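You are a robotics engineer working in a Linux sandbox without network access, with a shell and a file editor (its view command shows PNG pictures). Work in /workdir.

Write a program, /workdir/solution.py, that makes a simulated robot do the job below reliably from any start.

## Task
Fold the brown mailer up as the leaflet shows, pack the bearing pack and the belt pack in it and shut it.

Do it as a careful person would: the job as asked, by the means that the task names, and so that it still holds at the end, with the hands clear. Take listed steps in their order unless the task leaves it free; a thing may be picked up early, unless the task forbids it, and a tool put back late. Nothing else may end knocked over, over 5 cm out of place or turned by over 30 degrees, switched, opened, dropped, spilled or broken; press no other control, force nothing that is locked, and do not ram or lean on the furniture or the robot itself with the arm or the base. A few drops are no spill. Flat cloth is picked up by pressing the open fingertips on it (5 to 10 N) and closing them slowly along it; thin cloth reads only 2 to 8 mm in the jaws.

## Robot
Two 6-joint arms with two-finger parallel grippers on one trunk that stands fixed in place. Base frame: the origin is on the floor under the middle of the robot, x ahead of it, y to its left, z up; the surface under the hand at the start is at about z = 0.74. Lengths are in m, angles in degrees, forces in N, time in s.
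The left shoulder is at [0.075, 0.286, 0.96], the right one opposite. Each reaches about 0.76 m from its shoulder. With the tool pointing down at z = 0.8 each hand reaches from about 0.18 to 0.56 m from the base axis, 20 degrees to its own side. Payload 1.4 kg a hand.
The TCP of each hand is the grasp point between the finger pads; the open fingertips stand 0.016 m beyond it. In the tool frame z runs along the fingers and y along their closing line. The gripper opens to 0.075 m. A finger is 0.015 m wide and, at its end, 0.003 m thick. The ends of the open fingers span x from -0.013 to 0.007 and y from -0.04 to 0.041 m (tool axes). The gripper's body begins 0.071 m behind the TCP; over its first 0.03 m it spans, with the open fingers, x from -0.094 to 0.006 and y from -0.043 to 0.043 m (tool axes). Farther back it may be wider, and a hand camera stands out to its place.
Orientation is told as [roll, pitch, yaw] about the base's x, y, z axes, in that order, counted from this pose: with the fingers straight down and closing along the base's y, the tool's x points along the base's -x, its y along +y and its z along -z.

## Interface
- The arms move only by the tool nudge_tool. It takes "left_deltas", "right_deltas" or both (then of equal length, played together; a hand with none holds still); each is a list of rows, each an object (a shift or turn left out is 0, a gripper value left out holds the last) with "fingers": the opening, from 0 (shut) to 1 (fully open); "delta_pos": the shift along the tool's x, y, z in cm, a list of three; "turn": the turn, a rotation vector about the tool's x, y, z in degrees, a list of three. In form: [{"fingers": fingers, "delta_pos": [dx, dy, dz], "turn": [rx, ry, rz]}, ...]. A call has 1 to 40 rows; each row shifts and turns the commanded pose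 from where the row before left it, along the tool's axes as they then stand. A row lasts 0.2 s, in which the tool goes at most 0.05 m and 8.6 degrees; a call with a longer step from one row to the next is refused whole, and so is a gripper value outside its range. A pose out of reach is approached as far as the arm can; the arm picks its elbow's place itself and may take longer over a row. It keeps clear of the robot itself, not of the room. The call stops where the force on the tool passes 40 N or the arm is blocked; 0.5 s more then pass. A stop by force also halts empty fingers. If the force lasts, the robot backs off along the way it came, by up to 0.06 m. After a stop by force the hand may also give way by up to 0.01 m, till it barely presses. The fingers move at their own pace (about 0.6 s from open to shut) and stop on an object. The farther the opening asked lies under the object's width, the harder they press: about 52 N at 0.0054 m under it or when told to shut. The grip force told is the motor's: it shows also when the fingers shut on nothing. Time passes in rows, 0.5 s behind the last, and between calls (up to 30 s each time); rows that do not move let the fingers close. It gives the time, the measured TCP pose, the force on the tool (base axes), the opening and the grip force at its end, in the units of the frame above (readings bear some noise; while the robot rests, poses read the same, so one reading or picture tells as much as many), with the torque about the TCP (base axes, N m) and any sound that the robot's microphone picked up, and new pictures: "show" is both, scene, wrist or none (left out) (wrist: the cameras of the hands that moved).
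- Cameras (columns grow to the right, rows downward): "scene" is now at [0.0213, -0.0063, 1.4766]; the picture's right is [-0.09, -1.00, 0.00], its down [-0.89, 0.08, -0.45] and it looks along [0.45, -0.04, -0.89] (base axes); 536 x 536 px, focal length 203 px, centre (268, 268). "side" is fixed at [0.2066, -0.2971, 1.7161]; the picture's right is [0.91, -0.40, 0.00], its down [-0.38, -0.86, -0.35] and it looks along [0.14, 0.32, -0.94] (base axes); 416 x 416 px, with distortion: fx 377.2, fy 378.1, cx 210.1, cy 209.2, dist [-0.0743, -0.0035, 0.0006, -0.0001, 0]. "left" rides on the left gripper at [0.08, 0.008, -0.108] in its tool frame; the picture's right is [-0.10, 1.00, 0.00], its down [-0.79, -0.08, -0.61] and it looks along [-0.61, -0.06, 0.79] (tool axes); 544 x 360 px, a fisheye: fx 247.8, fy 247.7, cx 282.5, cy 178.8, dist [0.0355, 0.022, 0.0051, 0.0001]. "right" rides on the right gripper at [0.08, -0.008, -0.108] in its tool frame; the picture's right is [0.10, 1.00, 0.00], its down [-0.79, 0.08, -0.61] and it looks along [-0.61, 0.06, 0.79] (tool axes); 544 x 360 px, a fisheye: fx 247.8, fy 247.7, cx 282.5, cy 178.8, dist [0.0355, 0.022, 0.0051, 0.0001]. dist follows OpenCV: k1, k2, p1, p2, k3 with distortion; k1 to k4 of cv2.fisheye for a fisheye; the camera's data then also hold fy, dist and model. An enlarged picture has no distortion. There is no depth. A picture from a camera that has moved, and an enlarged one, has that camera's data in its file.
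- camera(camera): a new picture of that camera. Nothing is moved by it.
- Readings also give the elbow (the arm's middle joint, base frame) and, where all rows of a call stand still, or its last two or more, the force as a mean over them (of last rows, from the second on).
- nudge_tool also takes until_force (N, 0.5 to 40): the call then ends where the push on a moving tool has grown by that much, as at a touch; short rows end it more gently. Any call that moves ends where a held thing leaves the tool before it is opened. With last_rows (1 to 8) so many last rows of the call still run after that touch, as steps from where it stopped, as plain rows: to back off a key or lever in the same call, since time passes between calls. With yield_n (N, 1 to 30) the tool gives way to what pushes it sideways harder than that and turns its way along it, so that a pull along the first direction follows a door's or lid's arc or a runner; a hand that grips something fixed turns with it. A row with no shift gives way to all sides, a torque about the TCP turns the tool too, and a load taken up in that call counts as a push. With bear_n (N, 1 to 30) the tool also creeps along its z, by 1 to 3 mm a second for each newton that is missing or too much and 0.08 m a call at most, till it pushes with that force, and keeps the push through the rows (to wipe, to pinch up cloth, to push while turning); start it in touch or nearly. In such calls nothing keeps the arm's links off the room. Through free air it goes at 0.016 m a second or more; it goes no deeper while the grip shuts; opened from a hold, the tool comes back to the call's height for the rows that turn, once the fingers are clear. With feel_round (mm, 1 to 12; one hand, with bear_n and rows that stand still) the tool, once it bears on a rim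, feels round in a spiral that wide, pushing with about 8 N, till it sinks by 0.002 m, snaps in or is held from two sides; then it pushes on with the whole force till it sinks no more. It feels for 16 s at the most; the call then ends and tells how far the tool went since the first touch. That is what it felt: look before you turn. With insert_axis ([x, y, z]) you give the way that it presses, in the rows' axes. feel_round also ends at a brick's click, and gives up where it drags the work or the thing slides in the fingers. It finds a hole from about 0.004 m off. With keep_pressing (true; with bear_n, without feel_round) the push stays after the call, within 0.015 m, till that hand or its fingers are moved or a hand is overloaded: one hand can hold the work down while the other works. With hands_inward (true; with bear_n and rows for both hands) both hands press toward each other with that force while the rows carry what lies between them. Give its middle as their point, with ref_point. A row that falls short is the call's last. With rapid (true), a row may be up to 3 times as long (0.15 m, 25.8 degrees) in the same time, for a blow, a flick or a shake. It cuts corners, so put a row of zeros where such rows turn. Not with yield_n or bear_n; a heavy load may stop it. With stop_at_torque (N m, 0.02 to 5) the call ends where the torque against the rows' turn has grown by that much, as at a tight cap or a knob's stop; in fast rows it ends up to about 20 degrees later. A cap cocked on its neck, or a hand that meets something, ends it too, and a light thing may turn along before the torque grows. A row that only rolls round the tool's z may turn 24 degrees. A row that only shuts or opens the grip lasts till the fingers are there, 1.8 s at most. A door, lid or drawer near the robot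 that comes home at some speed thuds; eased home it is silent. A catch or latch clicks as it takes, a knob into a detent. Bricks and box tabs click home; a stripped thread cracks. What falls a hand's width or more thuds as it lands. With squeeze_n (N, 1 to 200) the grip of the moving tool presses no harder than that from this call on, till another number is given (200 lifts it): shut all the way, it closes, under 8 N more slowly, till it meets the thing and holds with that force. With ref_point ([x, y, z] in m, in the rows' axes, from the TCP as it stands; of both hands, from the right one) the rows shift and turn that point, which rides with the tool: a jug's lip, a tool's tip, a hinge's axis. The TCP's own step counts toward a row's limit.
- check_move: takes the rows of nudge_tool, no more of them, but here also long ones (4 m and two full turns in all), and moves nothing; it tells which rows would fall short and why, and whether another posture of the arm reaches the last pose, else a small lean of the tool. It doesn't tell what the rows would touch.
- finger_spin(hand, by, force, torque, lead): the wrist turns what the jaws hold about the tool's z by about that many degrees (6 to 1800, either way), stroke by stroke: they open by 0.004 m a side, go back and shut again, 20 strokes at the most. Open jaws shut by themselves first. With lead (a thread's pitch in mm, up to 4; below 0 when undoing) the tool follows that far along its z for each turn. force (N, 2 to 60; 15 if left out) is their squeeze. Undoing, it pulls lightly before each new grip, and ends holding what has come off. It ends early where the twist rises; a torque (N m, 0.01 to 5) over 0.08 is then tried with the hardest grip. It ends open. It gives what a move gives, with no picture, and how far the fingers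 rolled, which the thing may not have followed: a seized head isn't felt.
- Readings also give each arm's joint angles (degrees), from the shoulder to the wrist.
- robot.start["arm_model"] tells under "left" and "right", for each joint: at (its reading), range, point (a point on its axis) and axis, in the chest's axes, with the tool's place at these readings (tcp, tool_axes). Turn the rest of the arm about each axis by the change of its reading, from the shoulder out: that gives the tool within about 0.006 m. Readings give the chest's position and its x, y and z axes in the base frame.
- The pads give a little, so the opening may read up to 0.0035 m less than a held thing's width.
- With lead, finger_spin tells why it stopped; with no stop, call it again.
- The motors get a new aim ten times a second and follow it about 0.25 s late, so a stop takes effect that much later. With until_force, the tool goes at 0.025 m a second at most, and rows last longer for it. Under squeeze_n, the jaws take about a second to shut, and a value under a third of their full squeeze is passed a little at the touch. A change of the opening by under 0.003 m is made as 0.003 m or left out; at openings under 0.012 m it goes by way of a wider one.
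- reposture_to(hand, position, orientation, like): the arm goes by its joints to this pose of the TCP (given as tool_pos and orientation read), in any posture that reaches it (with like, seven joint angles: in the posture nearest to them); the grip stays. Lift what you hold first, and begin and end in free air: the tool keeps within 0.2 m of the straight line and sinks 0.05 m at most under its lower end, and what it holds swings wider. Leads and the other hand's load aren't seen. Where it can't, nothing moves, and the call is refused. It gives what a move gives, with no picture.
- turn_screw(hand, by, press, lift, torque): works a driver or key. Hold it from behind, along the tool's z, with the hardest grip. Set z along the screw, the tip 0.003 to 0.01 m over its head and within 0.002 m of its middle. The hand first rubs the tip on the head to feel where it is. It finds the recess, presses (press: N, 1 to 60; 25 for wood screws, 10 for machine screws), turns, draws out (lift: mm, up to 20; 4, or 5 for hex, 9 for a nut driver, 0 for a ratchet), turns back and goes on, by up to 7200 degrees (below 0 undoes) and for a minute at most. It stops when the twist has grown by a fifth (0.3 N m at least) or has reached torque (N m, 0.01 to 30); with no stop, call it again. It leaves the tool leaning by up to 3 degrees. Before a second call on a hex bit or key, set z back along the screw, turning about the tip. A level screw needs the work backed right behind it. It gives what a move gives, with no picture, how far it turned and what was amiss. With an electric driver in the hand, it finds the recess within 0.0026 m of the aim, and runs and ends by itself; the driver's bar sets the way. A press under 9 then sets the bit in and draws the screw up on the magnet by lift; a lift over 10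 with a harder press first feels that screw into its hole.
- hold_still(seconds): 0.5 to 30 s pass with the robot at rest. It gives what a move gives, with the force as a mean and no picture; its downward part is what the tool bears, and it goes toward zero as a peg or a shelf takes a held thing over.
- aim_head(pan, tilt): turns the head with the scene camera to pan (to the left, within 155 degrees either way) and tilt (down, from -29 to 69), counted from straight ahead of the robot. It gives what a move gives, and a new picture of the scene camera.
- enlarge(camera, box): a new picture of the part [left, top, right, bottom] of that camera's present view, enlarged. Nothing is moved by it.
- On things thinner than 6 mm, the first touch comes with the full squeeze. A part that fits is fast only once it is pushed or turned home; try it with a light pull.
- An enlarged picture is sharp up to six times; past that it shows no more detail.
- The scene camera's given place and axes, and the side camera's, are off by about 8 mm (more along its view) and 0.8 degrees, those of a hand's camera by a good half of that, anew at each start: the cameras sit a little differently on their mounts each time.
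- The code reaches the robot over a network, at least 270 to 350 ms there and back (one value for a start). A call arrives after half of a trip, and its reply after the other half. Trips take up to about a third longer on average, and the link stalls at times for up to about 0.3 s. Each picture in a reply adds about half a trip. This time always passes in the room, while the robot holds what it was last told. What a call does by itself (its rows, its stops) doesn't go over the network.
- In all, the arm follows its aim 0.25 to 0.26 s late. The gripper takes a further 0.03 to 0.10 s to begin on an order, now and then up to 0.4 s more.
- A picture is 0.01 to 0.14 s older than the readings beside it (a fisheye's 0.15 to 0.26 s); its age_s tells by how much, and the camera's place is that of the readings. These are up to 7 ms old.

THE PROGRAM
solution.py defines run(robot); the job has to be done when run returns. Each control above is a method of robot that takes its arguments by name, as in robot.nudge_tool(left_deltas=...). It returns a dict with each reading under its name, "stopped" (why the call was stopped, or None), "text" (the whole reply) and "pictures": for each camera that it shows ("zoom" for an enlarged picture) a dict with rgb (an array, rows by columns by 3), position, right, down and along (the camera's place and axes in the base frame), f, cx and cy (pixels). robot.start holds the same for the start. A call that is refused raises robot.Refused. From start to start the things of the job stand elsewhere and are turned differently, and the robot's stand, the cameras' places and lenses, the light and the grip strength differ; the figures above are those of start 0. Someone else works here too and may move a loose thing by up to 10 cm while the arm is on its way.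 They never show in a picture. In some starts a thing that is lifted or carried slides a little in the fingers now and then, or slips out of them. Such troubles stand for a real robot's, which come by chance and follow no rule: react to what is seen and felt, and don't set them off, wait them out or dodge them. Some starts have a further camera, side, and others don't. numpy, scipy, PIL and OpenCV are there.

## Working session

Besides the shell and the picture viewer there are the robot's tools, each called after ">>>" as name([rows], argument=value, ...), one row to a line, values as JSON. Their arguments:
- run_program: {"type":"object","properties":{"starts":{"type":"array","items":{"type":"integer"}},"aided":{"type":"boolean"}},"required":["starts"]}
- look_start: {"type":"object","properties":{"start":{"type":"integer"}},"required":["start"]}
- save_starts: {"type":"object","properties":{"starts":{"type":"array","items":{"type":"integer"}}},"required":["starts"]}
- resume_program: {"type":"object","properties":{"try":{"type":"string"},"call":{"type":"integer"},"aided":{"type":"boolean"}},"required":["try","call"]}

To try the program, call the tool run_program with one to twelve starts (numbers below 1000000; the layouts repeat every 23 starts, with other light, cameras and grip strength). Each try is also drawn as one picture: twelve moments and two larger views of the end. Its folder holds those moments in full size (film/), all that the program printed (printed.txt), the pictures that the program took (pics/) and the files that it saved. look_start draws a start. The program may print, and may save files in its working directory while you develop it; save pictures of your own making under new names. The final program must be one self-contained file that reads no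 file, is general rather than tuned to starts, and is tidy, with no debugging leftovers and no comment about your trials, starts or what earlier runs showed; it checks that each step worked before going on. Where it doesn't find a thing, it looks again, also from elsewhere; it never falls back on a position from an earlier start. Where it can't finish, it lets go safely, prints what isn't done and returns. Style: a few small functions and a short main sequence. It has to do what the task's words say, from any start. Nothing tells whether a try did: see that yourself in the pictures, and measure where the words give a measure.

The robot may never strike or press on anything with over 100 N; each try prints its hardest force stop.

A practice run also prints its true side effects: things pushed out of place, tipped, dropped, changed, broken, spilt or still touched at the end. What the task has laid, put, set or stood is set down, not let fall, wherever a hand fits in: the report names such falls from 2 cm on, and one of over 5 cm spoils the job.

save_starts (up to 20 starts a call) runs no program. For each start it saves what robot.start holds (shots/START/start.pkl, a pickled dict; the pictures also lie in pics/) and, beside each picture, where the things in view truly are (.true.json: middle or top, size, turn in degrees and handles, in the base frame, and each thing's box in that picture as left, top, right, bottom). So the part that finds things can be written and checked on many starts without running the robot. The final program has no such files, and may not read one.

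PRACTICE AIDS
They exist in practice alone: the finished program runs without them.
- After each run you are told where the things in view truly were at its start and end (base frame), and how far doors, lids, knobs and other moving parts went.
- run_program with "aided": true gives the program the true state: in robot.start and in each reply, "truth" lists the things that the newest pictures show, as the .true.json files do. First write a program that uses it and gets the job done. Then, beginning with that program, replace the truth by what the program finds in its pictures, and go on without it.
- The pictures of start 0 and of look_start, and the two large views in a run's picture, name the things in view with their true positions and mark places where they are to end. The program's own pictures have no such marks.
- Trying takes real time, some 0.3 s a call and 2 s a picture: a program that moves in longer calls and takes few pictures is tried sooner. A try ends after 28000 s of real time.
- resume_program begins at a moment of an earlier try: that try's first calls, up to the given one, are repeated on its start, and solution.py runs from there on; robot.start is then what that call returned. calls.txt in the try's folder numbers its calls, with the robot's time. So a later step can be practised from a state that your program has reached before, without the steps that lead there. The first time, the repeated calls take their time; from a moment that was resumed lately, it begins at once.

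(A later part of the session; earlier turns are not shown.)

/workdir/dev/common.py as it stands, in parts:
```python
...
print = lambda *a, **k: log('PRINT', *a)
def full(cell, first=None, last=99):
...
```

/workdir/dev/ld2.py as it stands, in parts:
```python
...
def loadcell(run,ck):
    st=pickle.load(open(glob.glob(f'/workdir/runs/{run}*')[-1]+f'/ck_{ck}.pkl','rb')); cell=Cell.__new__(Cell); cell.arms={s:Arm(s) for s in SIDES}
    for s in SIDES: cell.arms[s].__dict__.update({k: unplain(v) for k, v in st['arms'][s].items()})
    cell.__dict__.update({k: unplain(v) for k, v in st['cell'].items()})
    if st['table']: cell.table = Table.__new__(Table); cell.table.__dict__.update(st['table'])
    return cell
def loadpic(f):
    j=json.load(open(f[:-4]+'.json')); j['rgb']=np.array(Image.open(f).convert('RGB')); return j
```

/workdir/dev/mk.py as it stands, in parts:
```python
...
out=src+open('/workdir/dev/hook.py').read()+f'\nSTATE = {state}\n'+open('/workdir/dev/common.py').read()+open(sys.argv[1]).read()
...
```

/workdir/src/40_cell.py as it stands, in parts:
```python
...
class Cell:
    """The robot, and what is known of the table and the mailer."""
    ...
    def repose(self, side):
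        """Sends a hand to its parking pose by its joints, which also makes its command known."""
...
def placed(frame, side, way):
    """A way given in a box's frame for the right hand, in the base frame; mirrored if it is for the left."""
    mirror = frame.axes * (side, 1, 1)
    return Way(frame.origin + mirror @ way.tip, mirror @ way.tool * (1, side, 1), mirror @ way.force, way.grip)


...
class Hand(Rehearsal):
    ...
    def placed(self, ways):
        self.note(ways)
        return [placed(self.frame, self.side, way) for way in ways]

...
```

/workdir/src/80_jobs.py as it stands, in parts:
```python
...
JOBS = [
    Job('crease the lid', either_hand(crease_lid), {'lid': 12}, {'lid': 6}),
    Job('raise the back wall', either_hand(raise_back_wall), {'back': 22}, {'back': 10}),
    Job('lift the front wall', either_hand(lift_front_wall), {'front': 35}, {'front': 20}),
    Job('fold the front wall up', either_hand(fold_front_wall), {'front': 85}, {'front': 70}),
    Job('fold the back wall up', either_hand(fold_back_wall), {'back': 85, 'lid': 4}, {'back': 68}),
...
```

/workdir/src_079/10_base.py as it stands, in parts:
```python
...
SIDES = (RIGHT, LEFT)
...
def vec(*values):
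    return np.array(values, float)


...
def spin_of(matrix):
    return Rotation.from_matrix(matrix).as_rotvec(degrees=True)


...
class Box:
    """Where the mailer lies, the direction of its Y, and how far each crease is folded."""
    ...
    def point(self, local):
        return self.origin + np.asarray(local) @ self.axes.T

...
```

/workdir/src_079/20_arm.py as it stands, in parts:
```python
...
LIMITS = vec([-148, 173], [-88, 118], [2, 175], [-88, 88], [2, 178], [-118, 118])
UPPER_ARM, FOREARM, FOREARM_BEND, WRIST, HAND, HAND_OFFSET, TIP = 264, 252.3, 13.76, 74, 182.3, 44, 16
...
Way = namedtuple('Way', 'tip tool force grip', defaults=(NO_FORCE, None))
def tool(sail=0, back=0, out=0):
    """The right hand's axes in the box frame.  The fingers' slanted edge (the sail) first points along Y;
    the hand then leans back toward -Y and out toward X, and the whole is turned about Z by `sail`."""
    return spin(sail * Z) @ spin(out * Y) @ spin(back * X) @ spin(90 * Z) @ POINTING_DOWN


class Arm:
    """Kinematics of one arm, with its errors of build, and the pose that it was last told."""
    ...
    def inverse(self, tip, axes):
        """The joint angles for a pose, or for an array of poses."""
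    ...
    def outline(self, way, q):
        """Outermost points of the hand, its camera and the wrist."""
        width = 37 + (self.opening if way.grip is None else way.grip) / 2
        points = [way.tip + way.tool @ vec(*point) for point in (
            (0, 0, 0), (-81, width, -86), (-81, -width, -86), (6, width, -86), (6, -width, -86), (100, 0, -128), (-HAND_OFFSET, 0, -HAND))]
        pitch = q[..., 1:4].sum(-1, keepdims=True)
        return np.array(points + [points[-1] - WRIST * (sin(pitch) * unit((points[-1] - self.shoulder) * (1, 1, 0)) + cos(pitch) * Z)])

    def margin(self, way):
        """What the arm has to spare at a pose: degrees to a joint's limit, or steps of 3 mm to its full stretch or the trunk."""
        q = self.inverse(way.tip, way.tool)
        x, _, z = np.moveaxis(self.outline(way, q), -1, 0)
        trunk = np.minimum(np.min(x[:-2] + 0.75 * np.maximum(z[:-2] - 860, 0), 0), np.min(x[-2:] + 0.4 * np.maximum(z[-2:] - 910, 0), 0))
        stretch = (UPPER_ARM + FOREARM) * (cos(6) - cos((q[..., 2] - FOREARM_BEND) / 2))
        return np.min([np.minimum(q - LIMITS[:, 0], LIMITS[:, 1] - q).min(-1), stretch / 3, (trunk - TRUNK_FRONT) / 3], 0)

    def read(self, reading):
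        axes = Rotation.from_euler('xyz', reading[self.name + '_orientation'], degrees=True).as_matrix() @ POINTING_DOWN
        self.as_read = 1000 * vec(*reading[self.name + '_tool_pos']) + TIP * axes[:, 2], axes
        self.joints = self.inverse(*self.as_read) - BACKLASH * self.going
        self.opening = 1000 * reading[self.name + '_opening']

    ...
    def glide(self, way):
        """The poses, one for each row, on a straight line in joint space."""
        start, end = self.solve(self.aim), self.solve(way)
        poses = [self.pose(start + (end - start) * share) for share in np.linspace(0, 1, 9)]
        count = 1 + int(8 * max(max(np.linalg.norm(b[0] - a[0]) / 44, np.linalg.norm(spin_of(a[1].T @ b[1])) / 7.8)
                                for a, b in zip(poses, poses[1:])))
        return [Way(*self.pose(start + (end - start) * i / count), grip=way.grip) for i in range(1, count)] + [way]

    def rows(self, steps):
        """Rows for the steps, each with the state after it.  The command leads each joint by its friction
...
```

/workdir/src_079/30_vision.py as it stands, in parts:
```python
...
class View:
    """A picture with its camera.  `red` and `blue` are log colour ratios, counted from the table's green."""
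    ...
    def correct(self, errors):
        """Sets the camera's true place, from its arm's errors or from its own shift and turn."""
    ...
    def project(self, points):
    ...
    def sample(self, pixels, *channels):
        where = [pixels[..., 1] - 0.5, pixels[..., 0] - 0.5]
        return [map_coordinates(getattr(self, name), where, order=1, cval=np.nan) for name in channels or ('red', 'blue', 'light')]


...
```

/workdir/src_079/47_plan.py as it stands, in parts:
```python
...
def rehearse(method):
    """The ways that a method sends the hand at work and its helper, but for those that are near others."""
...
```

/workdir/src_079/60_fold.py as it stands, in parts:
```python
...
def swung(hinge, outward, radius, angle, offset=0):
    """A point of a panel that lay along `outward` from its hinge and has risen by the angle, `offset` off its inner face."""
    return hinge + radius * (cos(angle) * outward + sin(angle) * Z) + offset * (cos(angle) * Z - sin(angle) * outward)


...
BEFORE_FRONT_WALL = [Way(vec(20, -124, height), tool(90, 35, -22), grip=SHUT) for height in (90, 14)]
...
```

```bash
cd /workdir; cat dev/sheet.py; ls runs/081_start4/pics | grep png | tr '\n' ' '; grep -A1 -E "^  \[2[2-9][0-9]|^  \[3" runs/081_start4/log.txt | grep TRUE
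```

```text
import sys,glob,os,numpy as np
from PIL import Image,ImageDraw
run=sorted(glob.glob('/workdir/runs/*'))[-1] if sys.argv[1]=='-' else glob.glob(f'/workdir/runs/{sys.argv[1]}*')[0]
pat=sys.argv[2] if len(sys.argv)>2 else ''
fs=sorted(f for f in glob.glob(run+'/pics/*.png') if any(p in os.path.basename(f) for p in pat.split(',')) and not os.path.basename(f).startswith('000'))
if len(sys.argv)>3: fs=eval('fs['+sys.argv[3]+']')
cols=int(sys.argv[4]) if len(sys.argv)>4 else 3
w=int(sys.argv[5]) if len(sys.argv)>5 else 480
ims=[Image.open(f).convert('RGB') for f in fs]
ims=[i.resize((w,int(i.height*w/i.width)),Image.LANCZOS) for i in ims]
hs=[max(i.height for i in ims[k:k+cols]) for k in range(0,len(ims),cols)]
W=Image.new('RGB',(cols*w,sum(hs)))
for k,(f,i) in enumerate(zip(fs,ims)):
    a=np.array(i)/255.; i=Image.fromarray((np.clip(a*1.25,0,1)**0.75*255).astype('uint8'))
    ImageDraw.Draw(i).text((3,3),os.path.basename(f),fill=(255,255,0)); W.paste(i,((k%cols)*w,sum(hs[:k//cols])))
W.save('/tmp/a.png'); print(run,len(fs))
000_left.png 000_right.png 000_scene.png 000_side.png 003_scene.png 004_scene.png 005_scene.png 006_scene.png 007_scene.png 008_zoom.png 011_right.png 013_right.png 016_right.png 018_right.png 021_right.png 025_left.png 027_left.png 030_left.png 032_left.png 035_left.png 037_scene.png 040_right.png 054_left.png 074_zoom.png 075_scene.png 076_zoom.png 083_zoom.png 089_zoom.png 096_zoom.png 102_zoom.png 108_zoom.png 114_zoom.png 126_zoom.png 137_zoom.png 150_zoom.png 163_zoom.png 176_zoom.png 187_zoom.png 195_zoom.png 207_zoom.png 211_zoom.png 226_zoom.png 230_zoom.png 245_zoom.png 249_zoom.png 259_zoom.png 263_zoom.png 290_zoom.png 294_zoom.png 320_zoom.png 325_zoom.png 351_zoom.png 355_zoom.png 382_zoom.png 383_zoom.png   [3] TRUE [0.427, -0.028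, 0.741] -58.0 tilt 0 back=-0
  [4] TRUE back=-0
  [31] TRUE back=-0
  [33] TRUE back=-0
  [221] TRUE [0.379, 0.052, 0.742] 6.0 tilt 0 back=72 front=87 outerR=31
  [246] TRUE [0.376, 0.048, 0.741] 5.0 tilt 0 lid=15 frontER=90 rimR=72
  [250] TRUE [0.371, 0.047, 0.742] 5.0 tilt 0 back=82 front=88 innerR=107
  [275] TRUE [0.368, 0.042, 0.741] 4.0 tilt 0 front=89 rimR=73
  [279] TRUE [0.364, 0.041, 0.742] 5.0 tilt 0 back=82 front=92 backER=80 frontER=88 innerR=64
  [304] TRUE [0.364, 0.035, 0.741] 3.0 tilt 0 frontER=84 innerR=63 rimR=41
  [308] TRUE [0.363, 0.034, 0.742] 3.0 tilt 0 back=81 front=86 backER=78
  [333] TRUE [0.365, 0.032, 0.741] 3.0 tilt 0 innerR=55 outerR=13 rimR=34
  [334] TRUE 
```

```bash
cd /workdir && sed -i 's/^pat=sys.argv\[2\].*/pat=sys.argv[2] if len(sys.argv)>2 else ""/' dev/sheet.py && python3 dev/sheet.py 081_start4 249_zoom,259_zoom,263_zoom,290_zoom,294_zoom,320_zoom : 3 480; sed -n '215,252p' runs/081_start4/calls.txt | tr '\n' ';'
```

```text
/workdir/runs/081_start4 6
215 647.0 s nudge_tool;216 650.9 s nudge_tool;217 651.2 s enlarge;218 656.9 s nudge_tool;219 659.9 s nudge_tool;220 661.6 s nudge_tool;221 661.9 s enlarge;222 665.9 s nudge_tool;223 672.8 s nudge_tool;224 674.6 s nudge_tool;225 683.2 s nudge_tool;226 684.5 s nudge_tool;227 686.6 s nudge_tool;228 688.9 s nudge_tool;229 690.5 s nudge_tool;230 692.2 s nudge_tool;231 694.4 s nudge_tool;232 696.1 s nudge_tool;233 698.2 s nudge_tool;234 700.5 s nudge_tool;235 702.2 s nudge_tool;236 703.8 s nudge_tool;237 706.1 s nudge_tool;238 707.7 s nudge_tool;239 709.4 s nudge_tool;240 711.6 s nudge_tool;241 713.3 s nudge_tool;242 715.3 s nudge_tool;243 718.6 s nudge_tool;244 721.0 s nudge_tool;245 724.9 s nudge_tool;246 725.2 s enlarge;247 731.5 s nudge_tool;248 734.6 s nudge_tool;249 736.3 s nudge_tool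;250 736.6 s enlarge;251 740.7 s nudge_tool;252 746.8 s nudge_tool;
```

View /tmp/a.png

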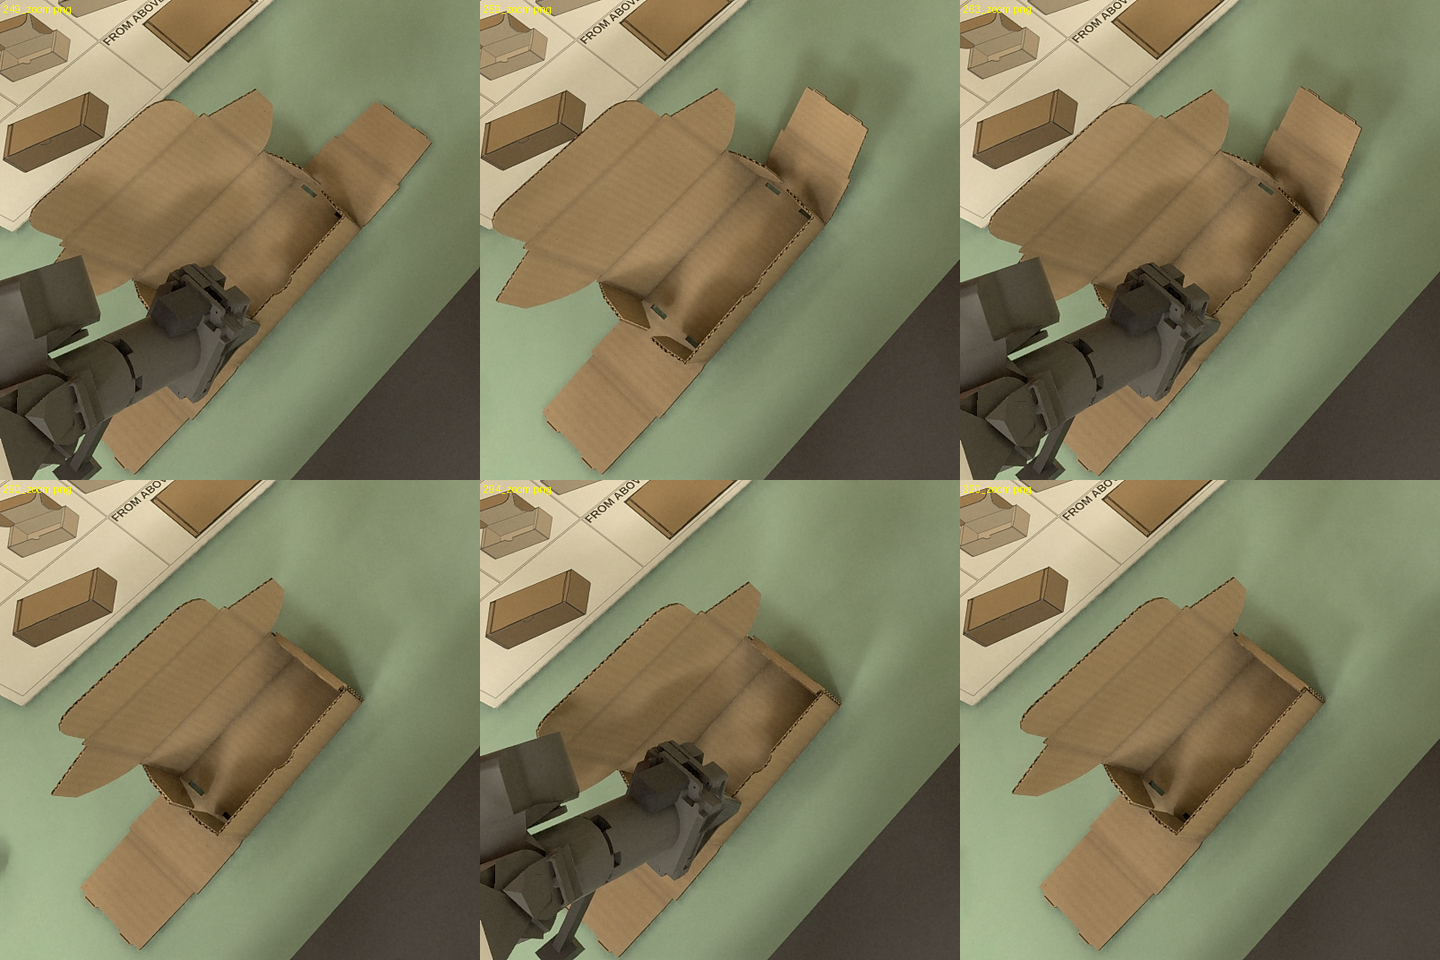

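```bash
cd /workdir && ls runs/081_start6/pics | grep png | tail -16 | tr '\n' ' '; python3 dev/sheet.py 081_start6 zoom -12:-6 3 480; cat dev/ld2.py dev/ld.py; sed -n '70,76p' runs/081_start1/calls.txt; cat dev/sub.py
```

```text
403_zoom.png 411_zoom.png 415_zoom.png 429_zoom.png 433_zoom.png 459_zoom.png 462_zoom.png 471_zoom.png 472_zoom.png 475_zoom.png 480_zoom.png 483_zoom.png 487_zoom.png 490_zoom.png 494_zoom.png 495_zoom.png /workdir/runs/081_start6 6
exec(open('/tmp/ld.py').read())
from PIL import Image
def unplain(o): return Way(*o[1]) if o[0] == 'Way' else Box(*o[1:]) if o[0] == 'Box' else {k: unplain(v) for k, v in o[1].items()} if o[0] == 'dict' else o[1]
def loadcell(run,ck):
    st=pickle.load(open(glob.glob(f'/workdir/runs/{run}*')[-1]+f'/ck_{ck}.pkl','rb')); cell=Cell.__new__(Cell); cell.arms={s:Arm(s) for s in SIDES}
    for s in SIDES: cell.arms[s].__dict__.update({k: unplain(v) for k, v in st['arms'][s].items()})
    cell.__dict__.update({k: unplain(v) for k, v in st['cell'].items()})
    if st['table']: cell.table = Table.__new__(Table); cell.table.__dict__.update(st['table'])
    return cell
def loadpic(f):
    j=json.load(open(f[:-4]+'.json')); j['rgb']=np.array(Image.open(f).convert('RGB')); return j
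import os,pickle,time,glob,json,sys; os.chdir('/tmp')
for f in sorted(glob.glob('/workdir/src/*.py')): exec(compile(open(f).read(),f,'exec'))
np.set_printoptions(precision=1,suppress=True,linewidth=200)
def loadviews(f):
    out=[]
    for lens,eye,axes,r,b,l in pickle.load(open(f,'rb')):
        v=View.__new__(View); v.lens,v.eye,v.axes=lens,eye,axes; v.red,v.blue,v.light=(x.astype('float32') for x in (r,b,l)); out.append(v)
    return out
70 172.2 s nudge_tool
71 174.6 s nudge_tool
72 179.2 s nudge_tool
73 179.5 s enlarge
74 185.3 s nudge_tool
75 187.5 s nudge_tool
76 188.6 s reposture_to
def sub(f,*pairs):
    import glob
    f=glob.glob(f'/workdir/src/{f}*')[0]; s=open(f).read()
    for a,b in pairs:
        if a not in s: print('!!! NOT FOUND',f,a[:70])
        s=s.replace(a,b)
    open(f,'w').write(s)
def put(f,name,text):
    """replaces a top-level def"""
    import glob,re
    f=glob.glob(f'/workdir/src/{f}*')[0]; s=open(f).read()
    m=re.search(r'^def %s\(.*?(?=^\S|\Z)'%name,s,re.S|re.M)
    m=re.compile(r'^def %s\(.*?\n(?=^\S|\Z)'%name,re.S|re.M).search(s)
    open(f,'w').write(s[:m.start()]+(text.strip('\n')+'\n\n\n' if text.strip() else '')+s[m.end():])
```

View /tmp/a.png

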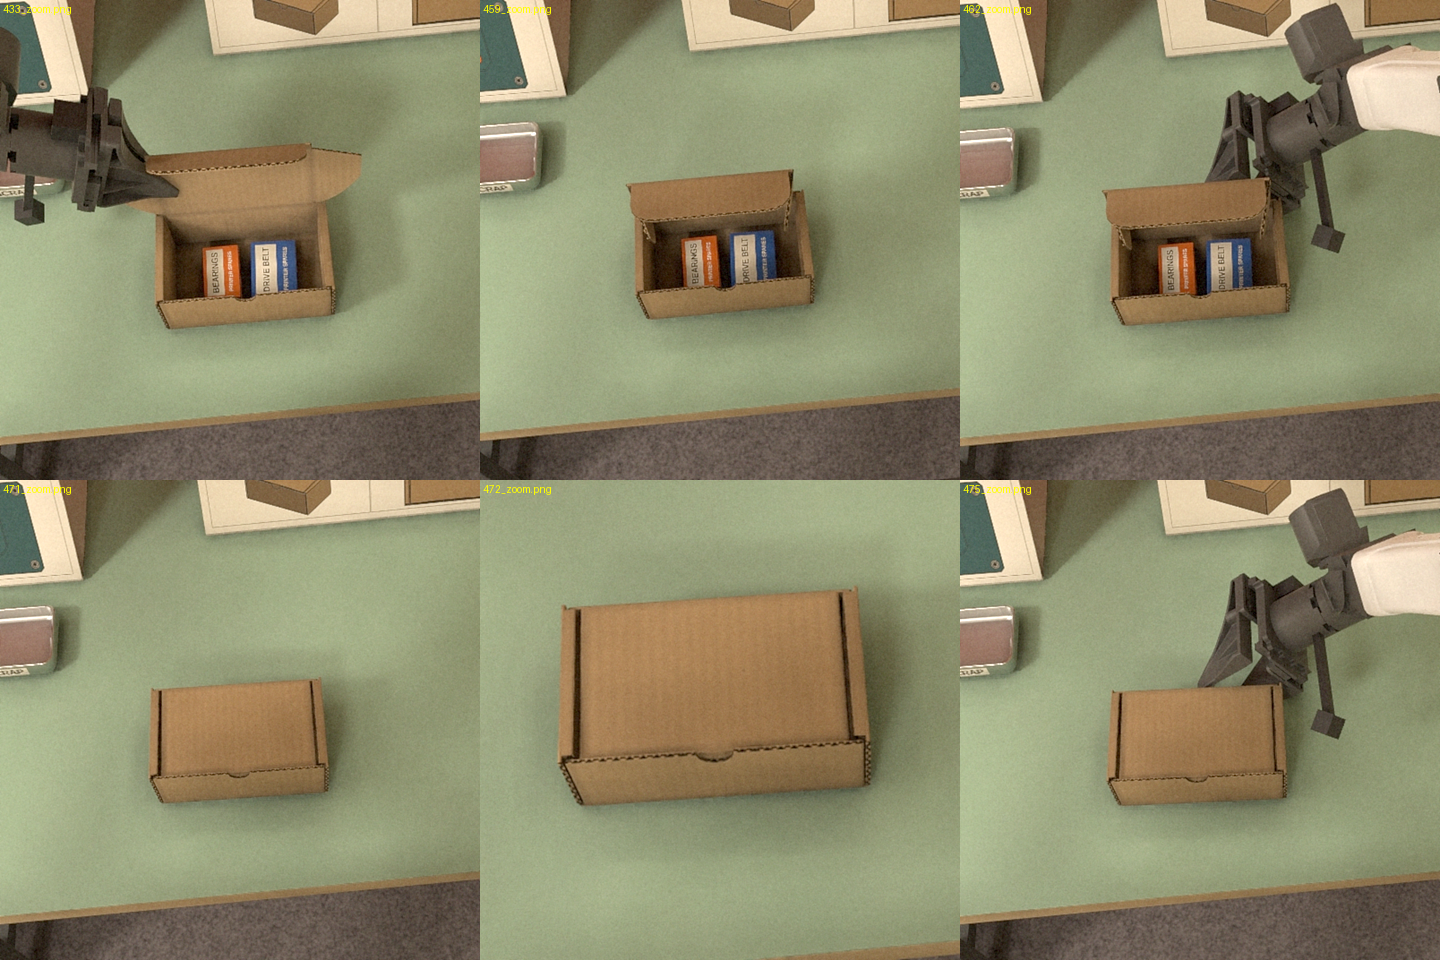

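```bash
cd /workdir && cp dev/ld.py /tmp/ld.py && cat > /tmp/t1.py <<'E'
exec(open('/workdir/dev/ld2.py').read())
cell=loadcell('081_start6','pre15')
view=View(loadpic('/workdir/runs/081_start6/pics/472_zoom.png')).correct(cell.head_errors)
box=Box((435.1,50.7,739),-1.6)
for x0 in (-50,0,50):
    ys=np.arange(-62,56,2.); pts=box.point([(x,y,61) for y in ys for x in range(x0-10,x0+11,2)])
    print(x0,np.round(view.sample(view.project(pts))[2].reshape(len(ys),-1).mean(1)*100).astype(int))
leans=np.arange(36,82,.5); lines = [[swung(vec(x, 52.5, 59.5), Y, 103, 90 + lean) for x in range(-60, 61, 4)] for lean in leans]
light = view.sample(view.project(box.point(np.reshape(lines, (-1, 3)))))[2].reshape(len(leans), -1).mean(1); print(np.round(100*(light[4:]-light[:-4])).astype(int))
cell=loadcell('081_start1','j1'); a=cell.arms[-1]; ws=[placed(cell.box,-1,w) for w in BEFORE_FRONT_WALL]
st=a.glide(ws[0]); a.aim=ws[0]; st+=a.glide(ws[1])
for i,w in enumerate(st,1):
    if i>10: q=a.inverse(w.tip,w.tool); print(i,w.tip,q,round(float(a.margin(w)),1), a.outline(w._replace(grip=0),q)[:,[0,2]].round().astype(int).tolist())
E
python3 /tmp/t1.py; grep -rh "would meet" runs/*/log.txt | cut -c1-170 | sort | uniq | head -30
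```

```text
-50 [439 439 440 428 402 416 429 439 443 443 442 442 443 443 442 443 443 444 443 444 445 446 446 446 446 446 446 446 448 450 451 450 451 450 452 452 452 453 452 454 452 453 452 452 452 451 451 453 453
 453 453 454 454 454 450 447 443 469 471]
0 [435 378 390 399 420 425 429 435 437 436 435 435 436 436 436 436 436 438 436 437 437 438 438 439 439 440 441 441 442 444 444 445 447 447 445 447 447 449 449 449 449 449 450 451 450 451 451 451 451
 453 452 454 454 454 451 448 443 453 458]
50 [429 429 429 417 384 404 414 424 428 429 430 429 430 431 430 431 430 430 431 430 429 430 431 431 431 431 433 432 433 433 435 436 436 437 437 438 439 440 441 442 442 442 443 444 444 446 446 447 449
 449 449 450 449 449 446 443 438 454 460]
[ 9  7  5  2  0 -1 -1 -1  0  0 -1 -2 -1 -1  0  0 -1 -1  0  0  0 -1 -1  0  0  0 -1 -1 -1 -1 -1 -1 -1 -1 -1  0  0  0 -1 -1 -2 -2 -2 -2 -2 -2 -2 -2 -1 -1 -1 -1 -1 -1  0  0 -1 -1 -1 -1 -1 -1 -1 -1 -1  0
 -1 -1  0  0  0  0 -1 -1  0 -1 -1 -1 -1  0  0  0  0  0 -1 -1 -1 -1]
11 [284.3 163.  852.8] [ 24.6  -5.1 136.   34.3  69.5 -52.4] 38.1 [[284, 853], [328, 965], [255, 965], [313, 928], [241, 928], [259, 926], [278, 1036], [261, 1108]]
12 [284.7 147.1 848. ] [ 26.8  -4.4 137.1  31.1  67.6 -57.1] 37.9 [[285, 848], [319, 963], [246, 960], [316, 923], [242, 920], [274, 916], [275, 1030], [257, 1101]]
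13 [283.9 130.8 843.9] [ 29.   -3.6 138.1  27.9  65.8 -61.9] 36.9 [[284, 844], [310, 961], [236, 955], [318, 919], [244, 913], [288, 906], [272, 1024], [253, 1094]]
14 [281.7 114.2 840.3] [ 31.2  -2.8 139.2  24.7  63.9 -66.7] 35.8 [[282, 840], [298, 960], [226, 950], [317, 915], [245, 905], [301, 898], [268, 1018], [248, 1088]]
15 [278.3  97.6 837.4] [ 33.4  -2.  140.3  21.5  62.  -71.5] 34.7 [[278, 837], [286, 958], [216, 944], [315, 912], [246, 898], [313, 891], [264, 1012], [242, 1081]]
16 [273.5  80.9 835. ] [ 35.6  -1.3 141.3  18.3  60.2 -76.3] 31.7 [[273, 835], [272, 957], [206, 939], [312, 910], [246, 892], [323, 885], [259, 1006], [237, 1074]]
17 [267.3  64.5 833.4] [ 37.9  -0.5 142.4  15.1  58.3 -81. ] 27.0 [[267, 833], [257, 956], [196, 933], [306, 909], [245, 886], [331, 880], [253, 1000], [231, 1068]]
18 [259.7  48.3 832.5] [ 40.1   0.3 143.5  11.9  56.5 -85.8] 22.3 [[260, 832], [242, 955], [187, 927], [299, 908], [244, 881], [337, 876], [248, 994], [224, 1062]]
19 [262.4  46.  793.4] [ 40.1   9.1 146.3   0.3  56.5 -85.8] 13.5 [[262, 793], [245, 916], [189, 888], [302, 869], [247, 842], [340, 837], [250, 955], [227, 1023]]
20 [259.7  48.3 756.5] [ 40.1  17.9 149.1 -11.4  56.5 -85.8] 5.6 [[260, 756], [242, 879], [187, 851], [299, 832], [244, 805], [337, 800], [248, 918], [224, 986]]
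  !! 187 None ["right hand out of reach, approached as far as the arm can: row 4 (row 4: the arm would meet the robot's body; short by 0.003 m and 0.0 degrees)"]
  !! 188 None ["right hand out of reach, approached as far as the arm can: row 1 (row 1: the arm would meet the robot's body; short by 0.025 m and 0.0 degrees)"]
  !! 52 None ["right hand out of reach, approached as far as the arm can: row 15 (row 15: the arm would meet the robot's body; short by 0.006 m and 2.0 degrees)"]
  !! 53 None ["right hand out of reach, approached as far as the arm can: row 1 (row 1: the arm would meet the robot's body; short by 0.009 m and 0.0 degrees)"]
  !! 56 None ["right hand out of reach, approached as far as the arm can: row 3 (row 3: the arm would meet the robot's body; short by 0.004 m and 4.0 degrees)"]
  !! 57 None ["right hand out of reach, approached as far as the arm can: row 1 (row 1: the arm would meet the robot's body; short by 0.01 m and 0.0 degrees)"]
  !! 74 None ["left hand out of reach, approached as far as the arm can: row 20 (row 20: the arm would meet the robot's body; short by 0.028 m and 0.0 degrees)"]
31 r des [181.6   0.    0.8] err [-0.9 -1.1  1. ] rot [-0.2  0.5 -0.2] F [12.2 -8.4  4.6] o 0.0454  ['right hand out of reach, approached as far as the arm can: row 7 (ro
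32 r des [180.6  -0.    8.8] err [ 0.1 -0.8 -6.7] rot [-0.1  0.3 -0.2] F [10.8 -3.5  2.4] o 0.0454  ['right hand out of reach, approached as far as the arm can: row 2 (ro
34 r des [178.6  -0.   16.8] err [  2.   -0.9 -14.7] rot [-0.1  0.3 -0.2] F [11.  -3.8  1.9] o 0.0454  ['right hand out of reach, approached as far as the arm can: row 1 
right hand would fall short: row 2 (row 2: the arm would meet the robot's body; short by 0.022 m and 0.0 degrees; no clear posture reaches the last pose from here; it doe
right hand would fall short: row 2 (row 2: the arm would meet the robot's body; short by 0.057 m and 0.0 degrees; no clear posture reaches the last pose from here)
```

```bash
cd /workdir && cat > dev/probe.py <<'E'
def run(robot):
    import pickle
    cell = Cell(robot)
    for side in SIDES: cell.repose(side)
    rng = np.random.default_rng(1); pool = [sw for job in JOBS for m in job.methods for sw in rehearse(m)]; out = []
    t0 = time.time()
    while len(out) < 520 and time.time() - t0 < 330:
        side, way = pool[rng.integers(len(pool))]; arm = cell.arms[side]
        box = Box((rng.uniform(380, 440), rng.uniform(-250, 150), 740 - rng.uniform(0, 40)), rng.uniform(-70, 60))
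        way = placed(box, side, way)._replace(grip=75)
        ms = np.array([arm.margin(way._replace(tip=way.tip - d * X)) for d in range(0, 300, 5)])
        if ms[0] < 8 or ms.min() > 0: continue
        d = 5 * np.argmax(ms < 0); edge = way._replace(tip=way.tip - d * X); q = arm.inverse(edge.tip - 25 * X, edge.tool)
        if np.minimum(q - LIMITS[:, 0], LIMITS[:, 1] - q).min() < 1: continue
        first = edge.tip + min(d, 70) * X; point, axes = arm.command; rows = []
        for tip in [first + 40 * Z, first] + [first - 4 * i * X for i in range(1, 39)]:
            p = tip - TIP * way.tool[:, 2]
            rows.append({'delta_pos': list((p - point) @ axes / 10), 'turn': list(spin_of(axes.T @ way.tool)), 'fingers': 1.0}); point, axes = p, way.tool
        try: text = robot.check_move(**{arm.name + '_deltas': rows})['text']
        except robot.Refused as e: text = 'REF ' + str(e)
        out.append((side, first, way.tool, text[:400]))
    pickle.dump(out, open('probe.pkl', 'wb'))
E
python3 dev/mk.py dev/probe.py
```

```text
(no output)
```

>>> run_program(starts=[1])

```text
start 1: the program ran to its end; ended at 98 s after 282 calls; force stops 0; side effects: none; picture: runs/082_start1/film.png
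truly, at the start (base frame, m): brown mailer middle [0.36, -0.066, 0.741], turned -120.0 degrees; bearing pack middle [0.377, 0.228, 0.748], turned -160.0 degrees; brown mailer inside top [0.363, -0.068, 0.743], turned -120.0 degrees; belt pack middle [0.491, -0.343, 0.748], turned 32.0 degrees; brown mailer right back ear middle [0.376, -0.199, 0.741], turned to 0.0 degrees (shut 90.0, open 0.0); brown mailer right outer wall middle [0.302, -0.168, 0.741], turned to -0.0 degrees (shut 90.0, open 0.0); brown mailer right wall top middle [0.286, -0.196, 0.741], turned to 0.0 degrees (shut 90.0, open 0.0); brown mailer front wall middle [0.289, -0.026, 0.741], turned to 0.0 degrees (shut 90.0, open 0.0); brown mailer left front ear middle [0.343, 0.067, 0.741], turned to -0.0 degrees (shut 90.0, open 0.0); brown mailer right inner wall middle [0.27, -0.224, 0.741], turned to 0.0 degrees (shut 90.0, open 0.0); brown mailer back wall middle [0.431, -0.106, 0.741], turned to -0.0 degrees (shut 90.0, open 0.0); brown mailer right lid wing middle [0.452, -0.231, 0.741], turned to 0.0 degrees (shut 90.0, open 0.0); brown mailer right front ear middle [0.237, -0.12, 0.741], turned to -0.0 degrees (shut 90.0, open 0.0); brown mailer left outer wall middle [0.417, 0.036, 0.741], turned to -0.0 degrees (shut 90.0, open 0.0); brown mailer lid middle [0.5, -0.145, 0.741], turned to -0.0 degrees (shut 90.0, open 0.0); brown mailer left wall top middle [0.433, 0.065, 0.741], turned to 0.0 degrees (shut 90.0, open 0.0)
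truly, at the end (base frame, m): brown mailer middle [0.36, -0.066, 0.741], turned -120.0 degrees; bearing pack middle [0.377, 0.228, 0.748], turned -160.0 degrees; brown mailer inside top [0.363, -0.068, 0.743], turned -120.0 degrees; belt pack middle [0.491, -0.343, 0.748], turned 32.0 degrees; brown mailer right inner wall middle [0.27, -0.224, 0.741], turned to 0.0 degrees (shut 90.0, open 0.0); brown mailer right wall top middle [0.286, -0.196, 0.741], turned to 0.0 degrees (shut 90.0, open 0.0); brown mailer right outer wall middle [0.302, -0.168, 0.741], turned to -0.0 degrees (shut 90.0, open 0.0); silicone sock middle [0.323, 0.448, 0.75], turned -90.0 degrees; brown mailer right front ear middle [0.237, -0.12, 0.741], turned to -0.0 degrees (shut 90.0, open 0.0); brown mailer right back ear middle [0.376, -0.199, 0.741], turned to 0.0 degrees (shut 90.0, open 0.0); brown mailer right lid wing middle [0.452, -0.231, 0.741], turned to 0.0 degrees (shut 90.0, open 0.0); brown mailer left front ear middle [0.343, 0.067, 0.741], turned to -0.0 degrees (shut 90.0, open 0.0); brown mailer front wall middle [0.289, -0.026, 0.741], turned to 0.0 degrees (shut 90.0, open 0.0); brown mailer back wall middle [0.431, -0.106, 0.741], turned to -0.0 degrees (shut 90.0, open 0.0); brown mailer left inner wall middle [0.449, 0.092, 0.741], turned to 0.0 degrees (shut 90.0, open 0.0); brown mailer left wall top middle [0.433, 0.065, 0.741], turned to 0.0 degrees (shut 90.0, open 0.0)
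truly, parts that move: brown mailer right back ear turns from 90 (shut) to 0 (open) degrees: 0 at the start, 0 to 0 on the way, 0 at the end; brown mailer right outer wall turns from 90 (shut) to 0 (open) degrees: -0 at the start, -0 to -0 on the way, -0 at the end; brown mailer right wall top turns from 90 (shut) to 0 (open) degrees: 0 at the start, 0 to 0 on the way, 0 at the end; brown mailer front wall turns from 90 (shut) to 0 (open) degrees: 0 at the start, 0 to 0 on the way, 0 at the end; brown mailer left front ear turns from 90 (shut) to 0 (open) degrees: -0 at the start, -0 to -0 on the way, -0 at the end; brown mailer right inner wall turns from 90 (shut) to 0 (open) degrees: 0 at the start, 0 to 0 on the way, 0 at the end; brown mailer back wall turns from 90 (shut) to 0 (open) degrees: -0 at the start, -0 to -0 on the way, -0 at the end; brown mailer right lid wing turns from 90 (shut) to 0 (open) degrees: 0 at the start, 0 to 0 on the way, 0 at the end
```

```bash
cd /workdir && python3 -c "
import pickle,glob
o=pickle.load(open(sorted(glob.glob('runs/*'))[-1]+'/probe.pkl','rb')); print(len(o))
for x in o[:8]: print(x[3][:250])"
```

```text
280
left hand would fall short: row 25, 26, 27, 28, 29, 30, 31, 32, 33, 34, 35, 36, 37, 38, 39, 40 (row 25: the arm would meet the robot's body; short by 0.006 m and 0.0 degrees; no clear posture reaches the last pose from here)
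left hand would fall short: row 22, 23, 24, 25, 26, 27, 28, 29, 30, 31, 32, 33, 34, 35, 36, 37, 38, 39, 40 (row 22: the arm would meet the robot's body; short by 0.006 m and 0.0 degrees; no clear posture reaches the last pose from here)
right hand would fall short: row 17, 18, 19, 20, 21, 22, 23, 24, 25, 26, 27, 28, 29, 30, 31, 32, 33, 34, 35, 36, 37, 38, 39, 40 (row 17: the arm would meet the robot's body; short by 0.005 m and 0.0 degrees; no clear posture reaches the last pose fro
left hand would fall short: row 25, 26, 27, 28, 29, 30, 31, 32, 33, 34, 35, 36, 37, 38, 39, 40 (row 25: the arm would meet the robot's body; short by 0.007 m and 0.0 degrees; no clear posture reaches the last pose from here)
left hand would fall short: row 24, 25, 26, 27, 28, 29, 30, 31, 32, 33, 34, 35, 36, 37, 38, 39, 40 (row 24: the arm would meet the robot's body; short by 0.005 m and 0.0 degrees; no clear posture reaches the last pose from here)
right hand would fall short: row 20, 21, 22, 23, 24, 25, 26, 27, 28, 29, 30, 31, 32, 33, 34, 35, 36, 37, 38, 39, 40 (row 20: the arm would meet the robot's body; short by 0.004 m and 0.0 degrees; no clear posture reaches the last pose from here)
left hand would fall short: row 27, 28, 29, 30, 31, 32, 33, 34, 35, 36, 37, 38, 39, 40 (row 27: the arm would meet the robot's body; short by 0.005 m and 0.0 degrees; no clear posture reaches the last pose from here)
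right hand would fall short: row 22, 23, 24, 25, 26, 27, 28, 29, 30, 31, 32, 33, 34, 35, 36, 37, 38, 39, 40 (row 22: the arm would meet the robot's body; short by 0.007 m and 0.0 degrees; no clear posture reaches the last pose from here)
```

```bash
cd /workdir && cat > /tmp/t2.py <<'E'
exec(open('/workdir/dev/ld2.py').read())
import re
o=pickle.load(open('/workdir/runs/082_start1/probe.pkl','rb')); D=[]
from collections import Counter; why=Counter()
for side,first,T,text in o:
    m=re.search(r'\(row (\d+): ([^;]*); short by ([\d.]+)',text); why[m[2][:30] if m else 'none']+=1
    if m and 'body' in m[2] and int(m[1])>2:
        a=Arm(side); tip=first-(4*(int(m[1])-2)-1000*float(m[3]))*X; w=Way(tip,T,grip=75); q=a.inverse(tip,T); D.append((side,w,q,a.outline(w,q),float(a.margin(w))))
print(why); M=np.array([d[4] for d in D]); print('margin at boundary pct',np.percentile(M,[0,5,25,50,75,95,100]))
pickle.dump([(s,w.tip,w.tool,q) for s,w,q,*_ in D],open('/tmp/trunk.pkl','wb'))
im=np.full((800,1400,3),255,'uint8'); cols=[(0,0,0),(0,0,255),(0,0,255),(0,160,0),(0,160,0),(255,0,0),(200,0,200),(0,160,200)]
for s,w,q,P,m in D:
    for p,c in zip(P,cols):
        cv2.circle(im,(int(p[0]*2),int(2300-2*p[2])),2,c,-1); cv2.circle(im,(int(700+p[0]*2),int(300-p[1])),2,c,-1)
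for x in range(0,351,50): cv2.line(im,(2*x,0),(2*x,800),(200,200,200)); cv2.putText(im,str(x),(2*x,12),0,.4,(0,0,0)); cv2.line(im,(700+2*x,0),(700+2*x,800),(200,200,200))
for z in range(750,1151,50): cv2.putText(im,str(z),(0,2300-2*z),0,.4,(0,0,0))
cv2.imwrite('/tmp/a.png',im)
E
python3 /tmp/t2.py
```

```text
Counter({"the arm would meet the robot's": 257, 'none': 20, 'joint 6 at its end (1 is at th': 2, 'joint 3 at its end (1 is at th': 1})
margin at boundary pct [-24.4 -18.2  -5.4  -1.7   1.1   3.6  10.8]
```

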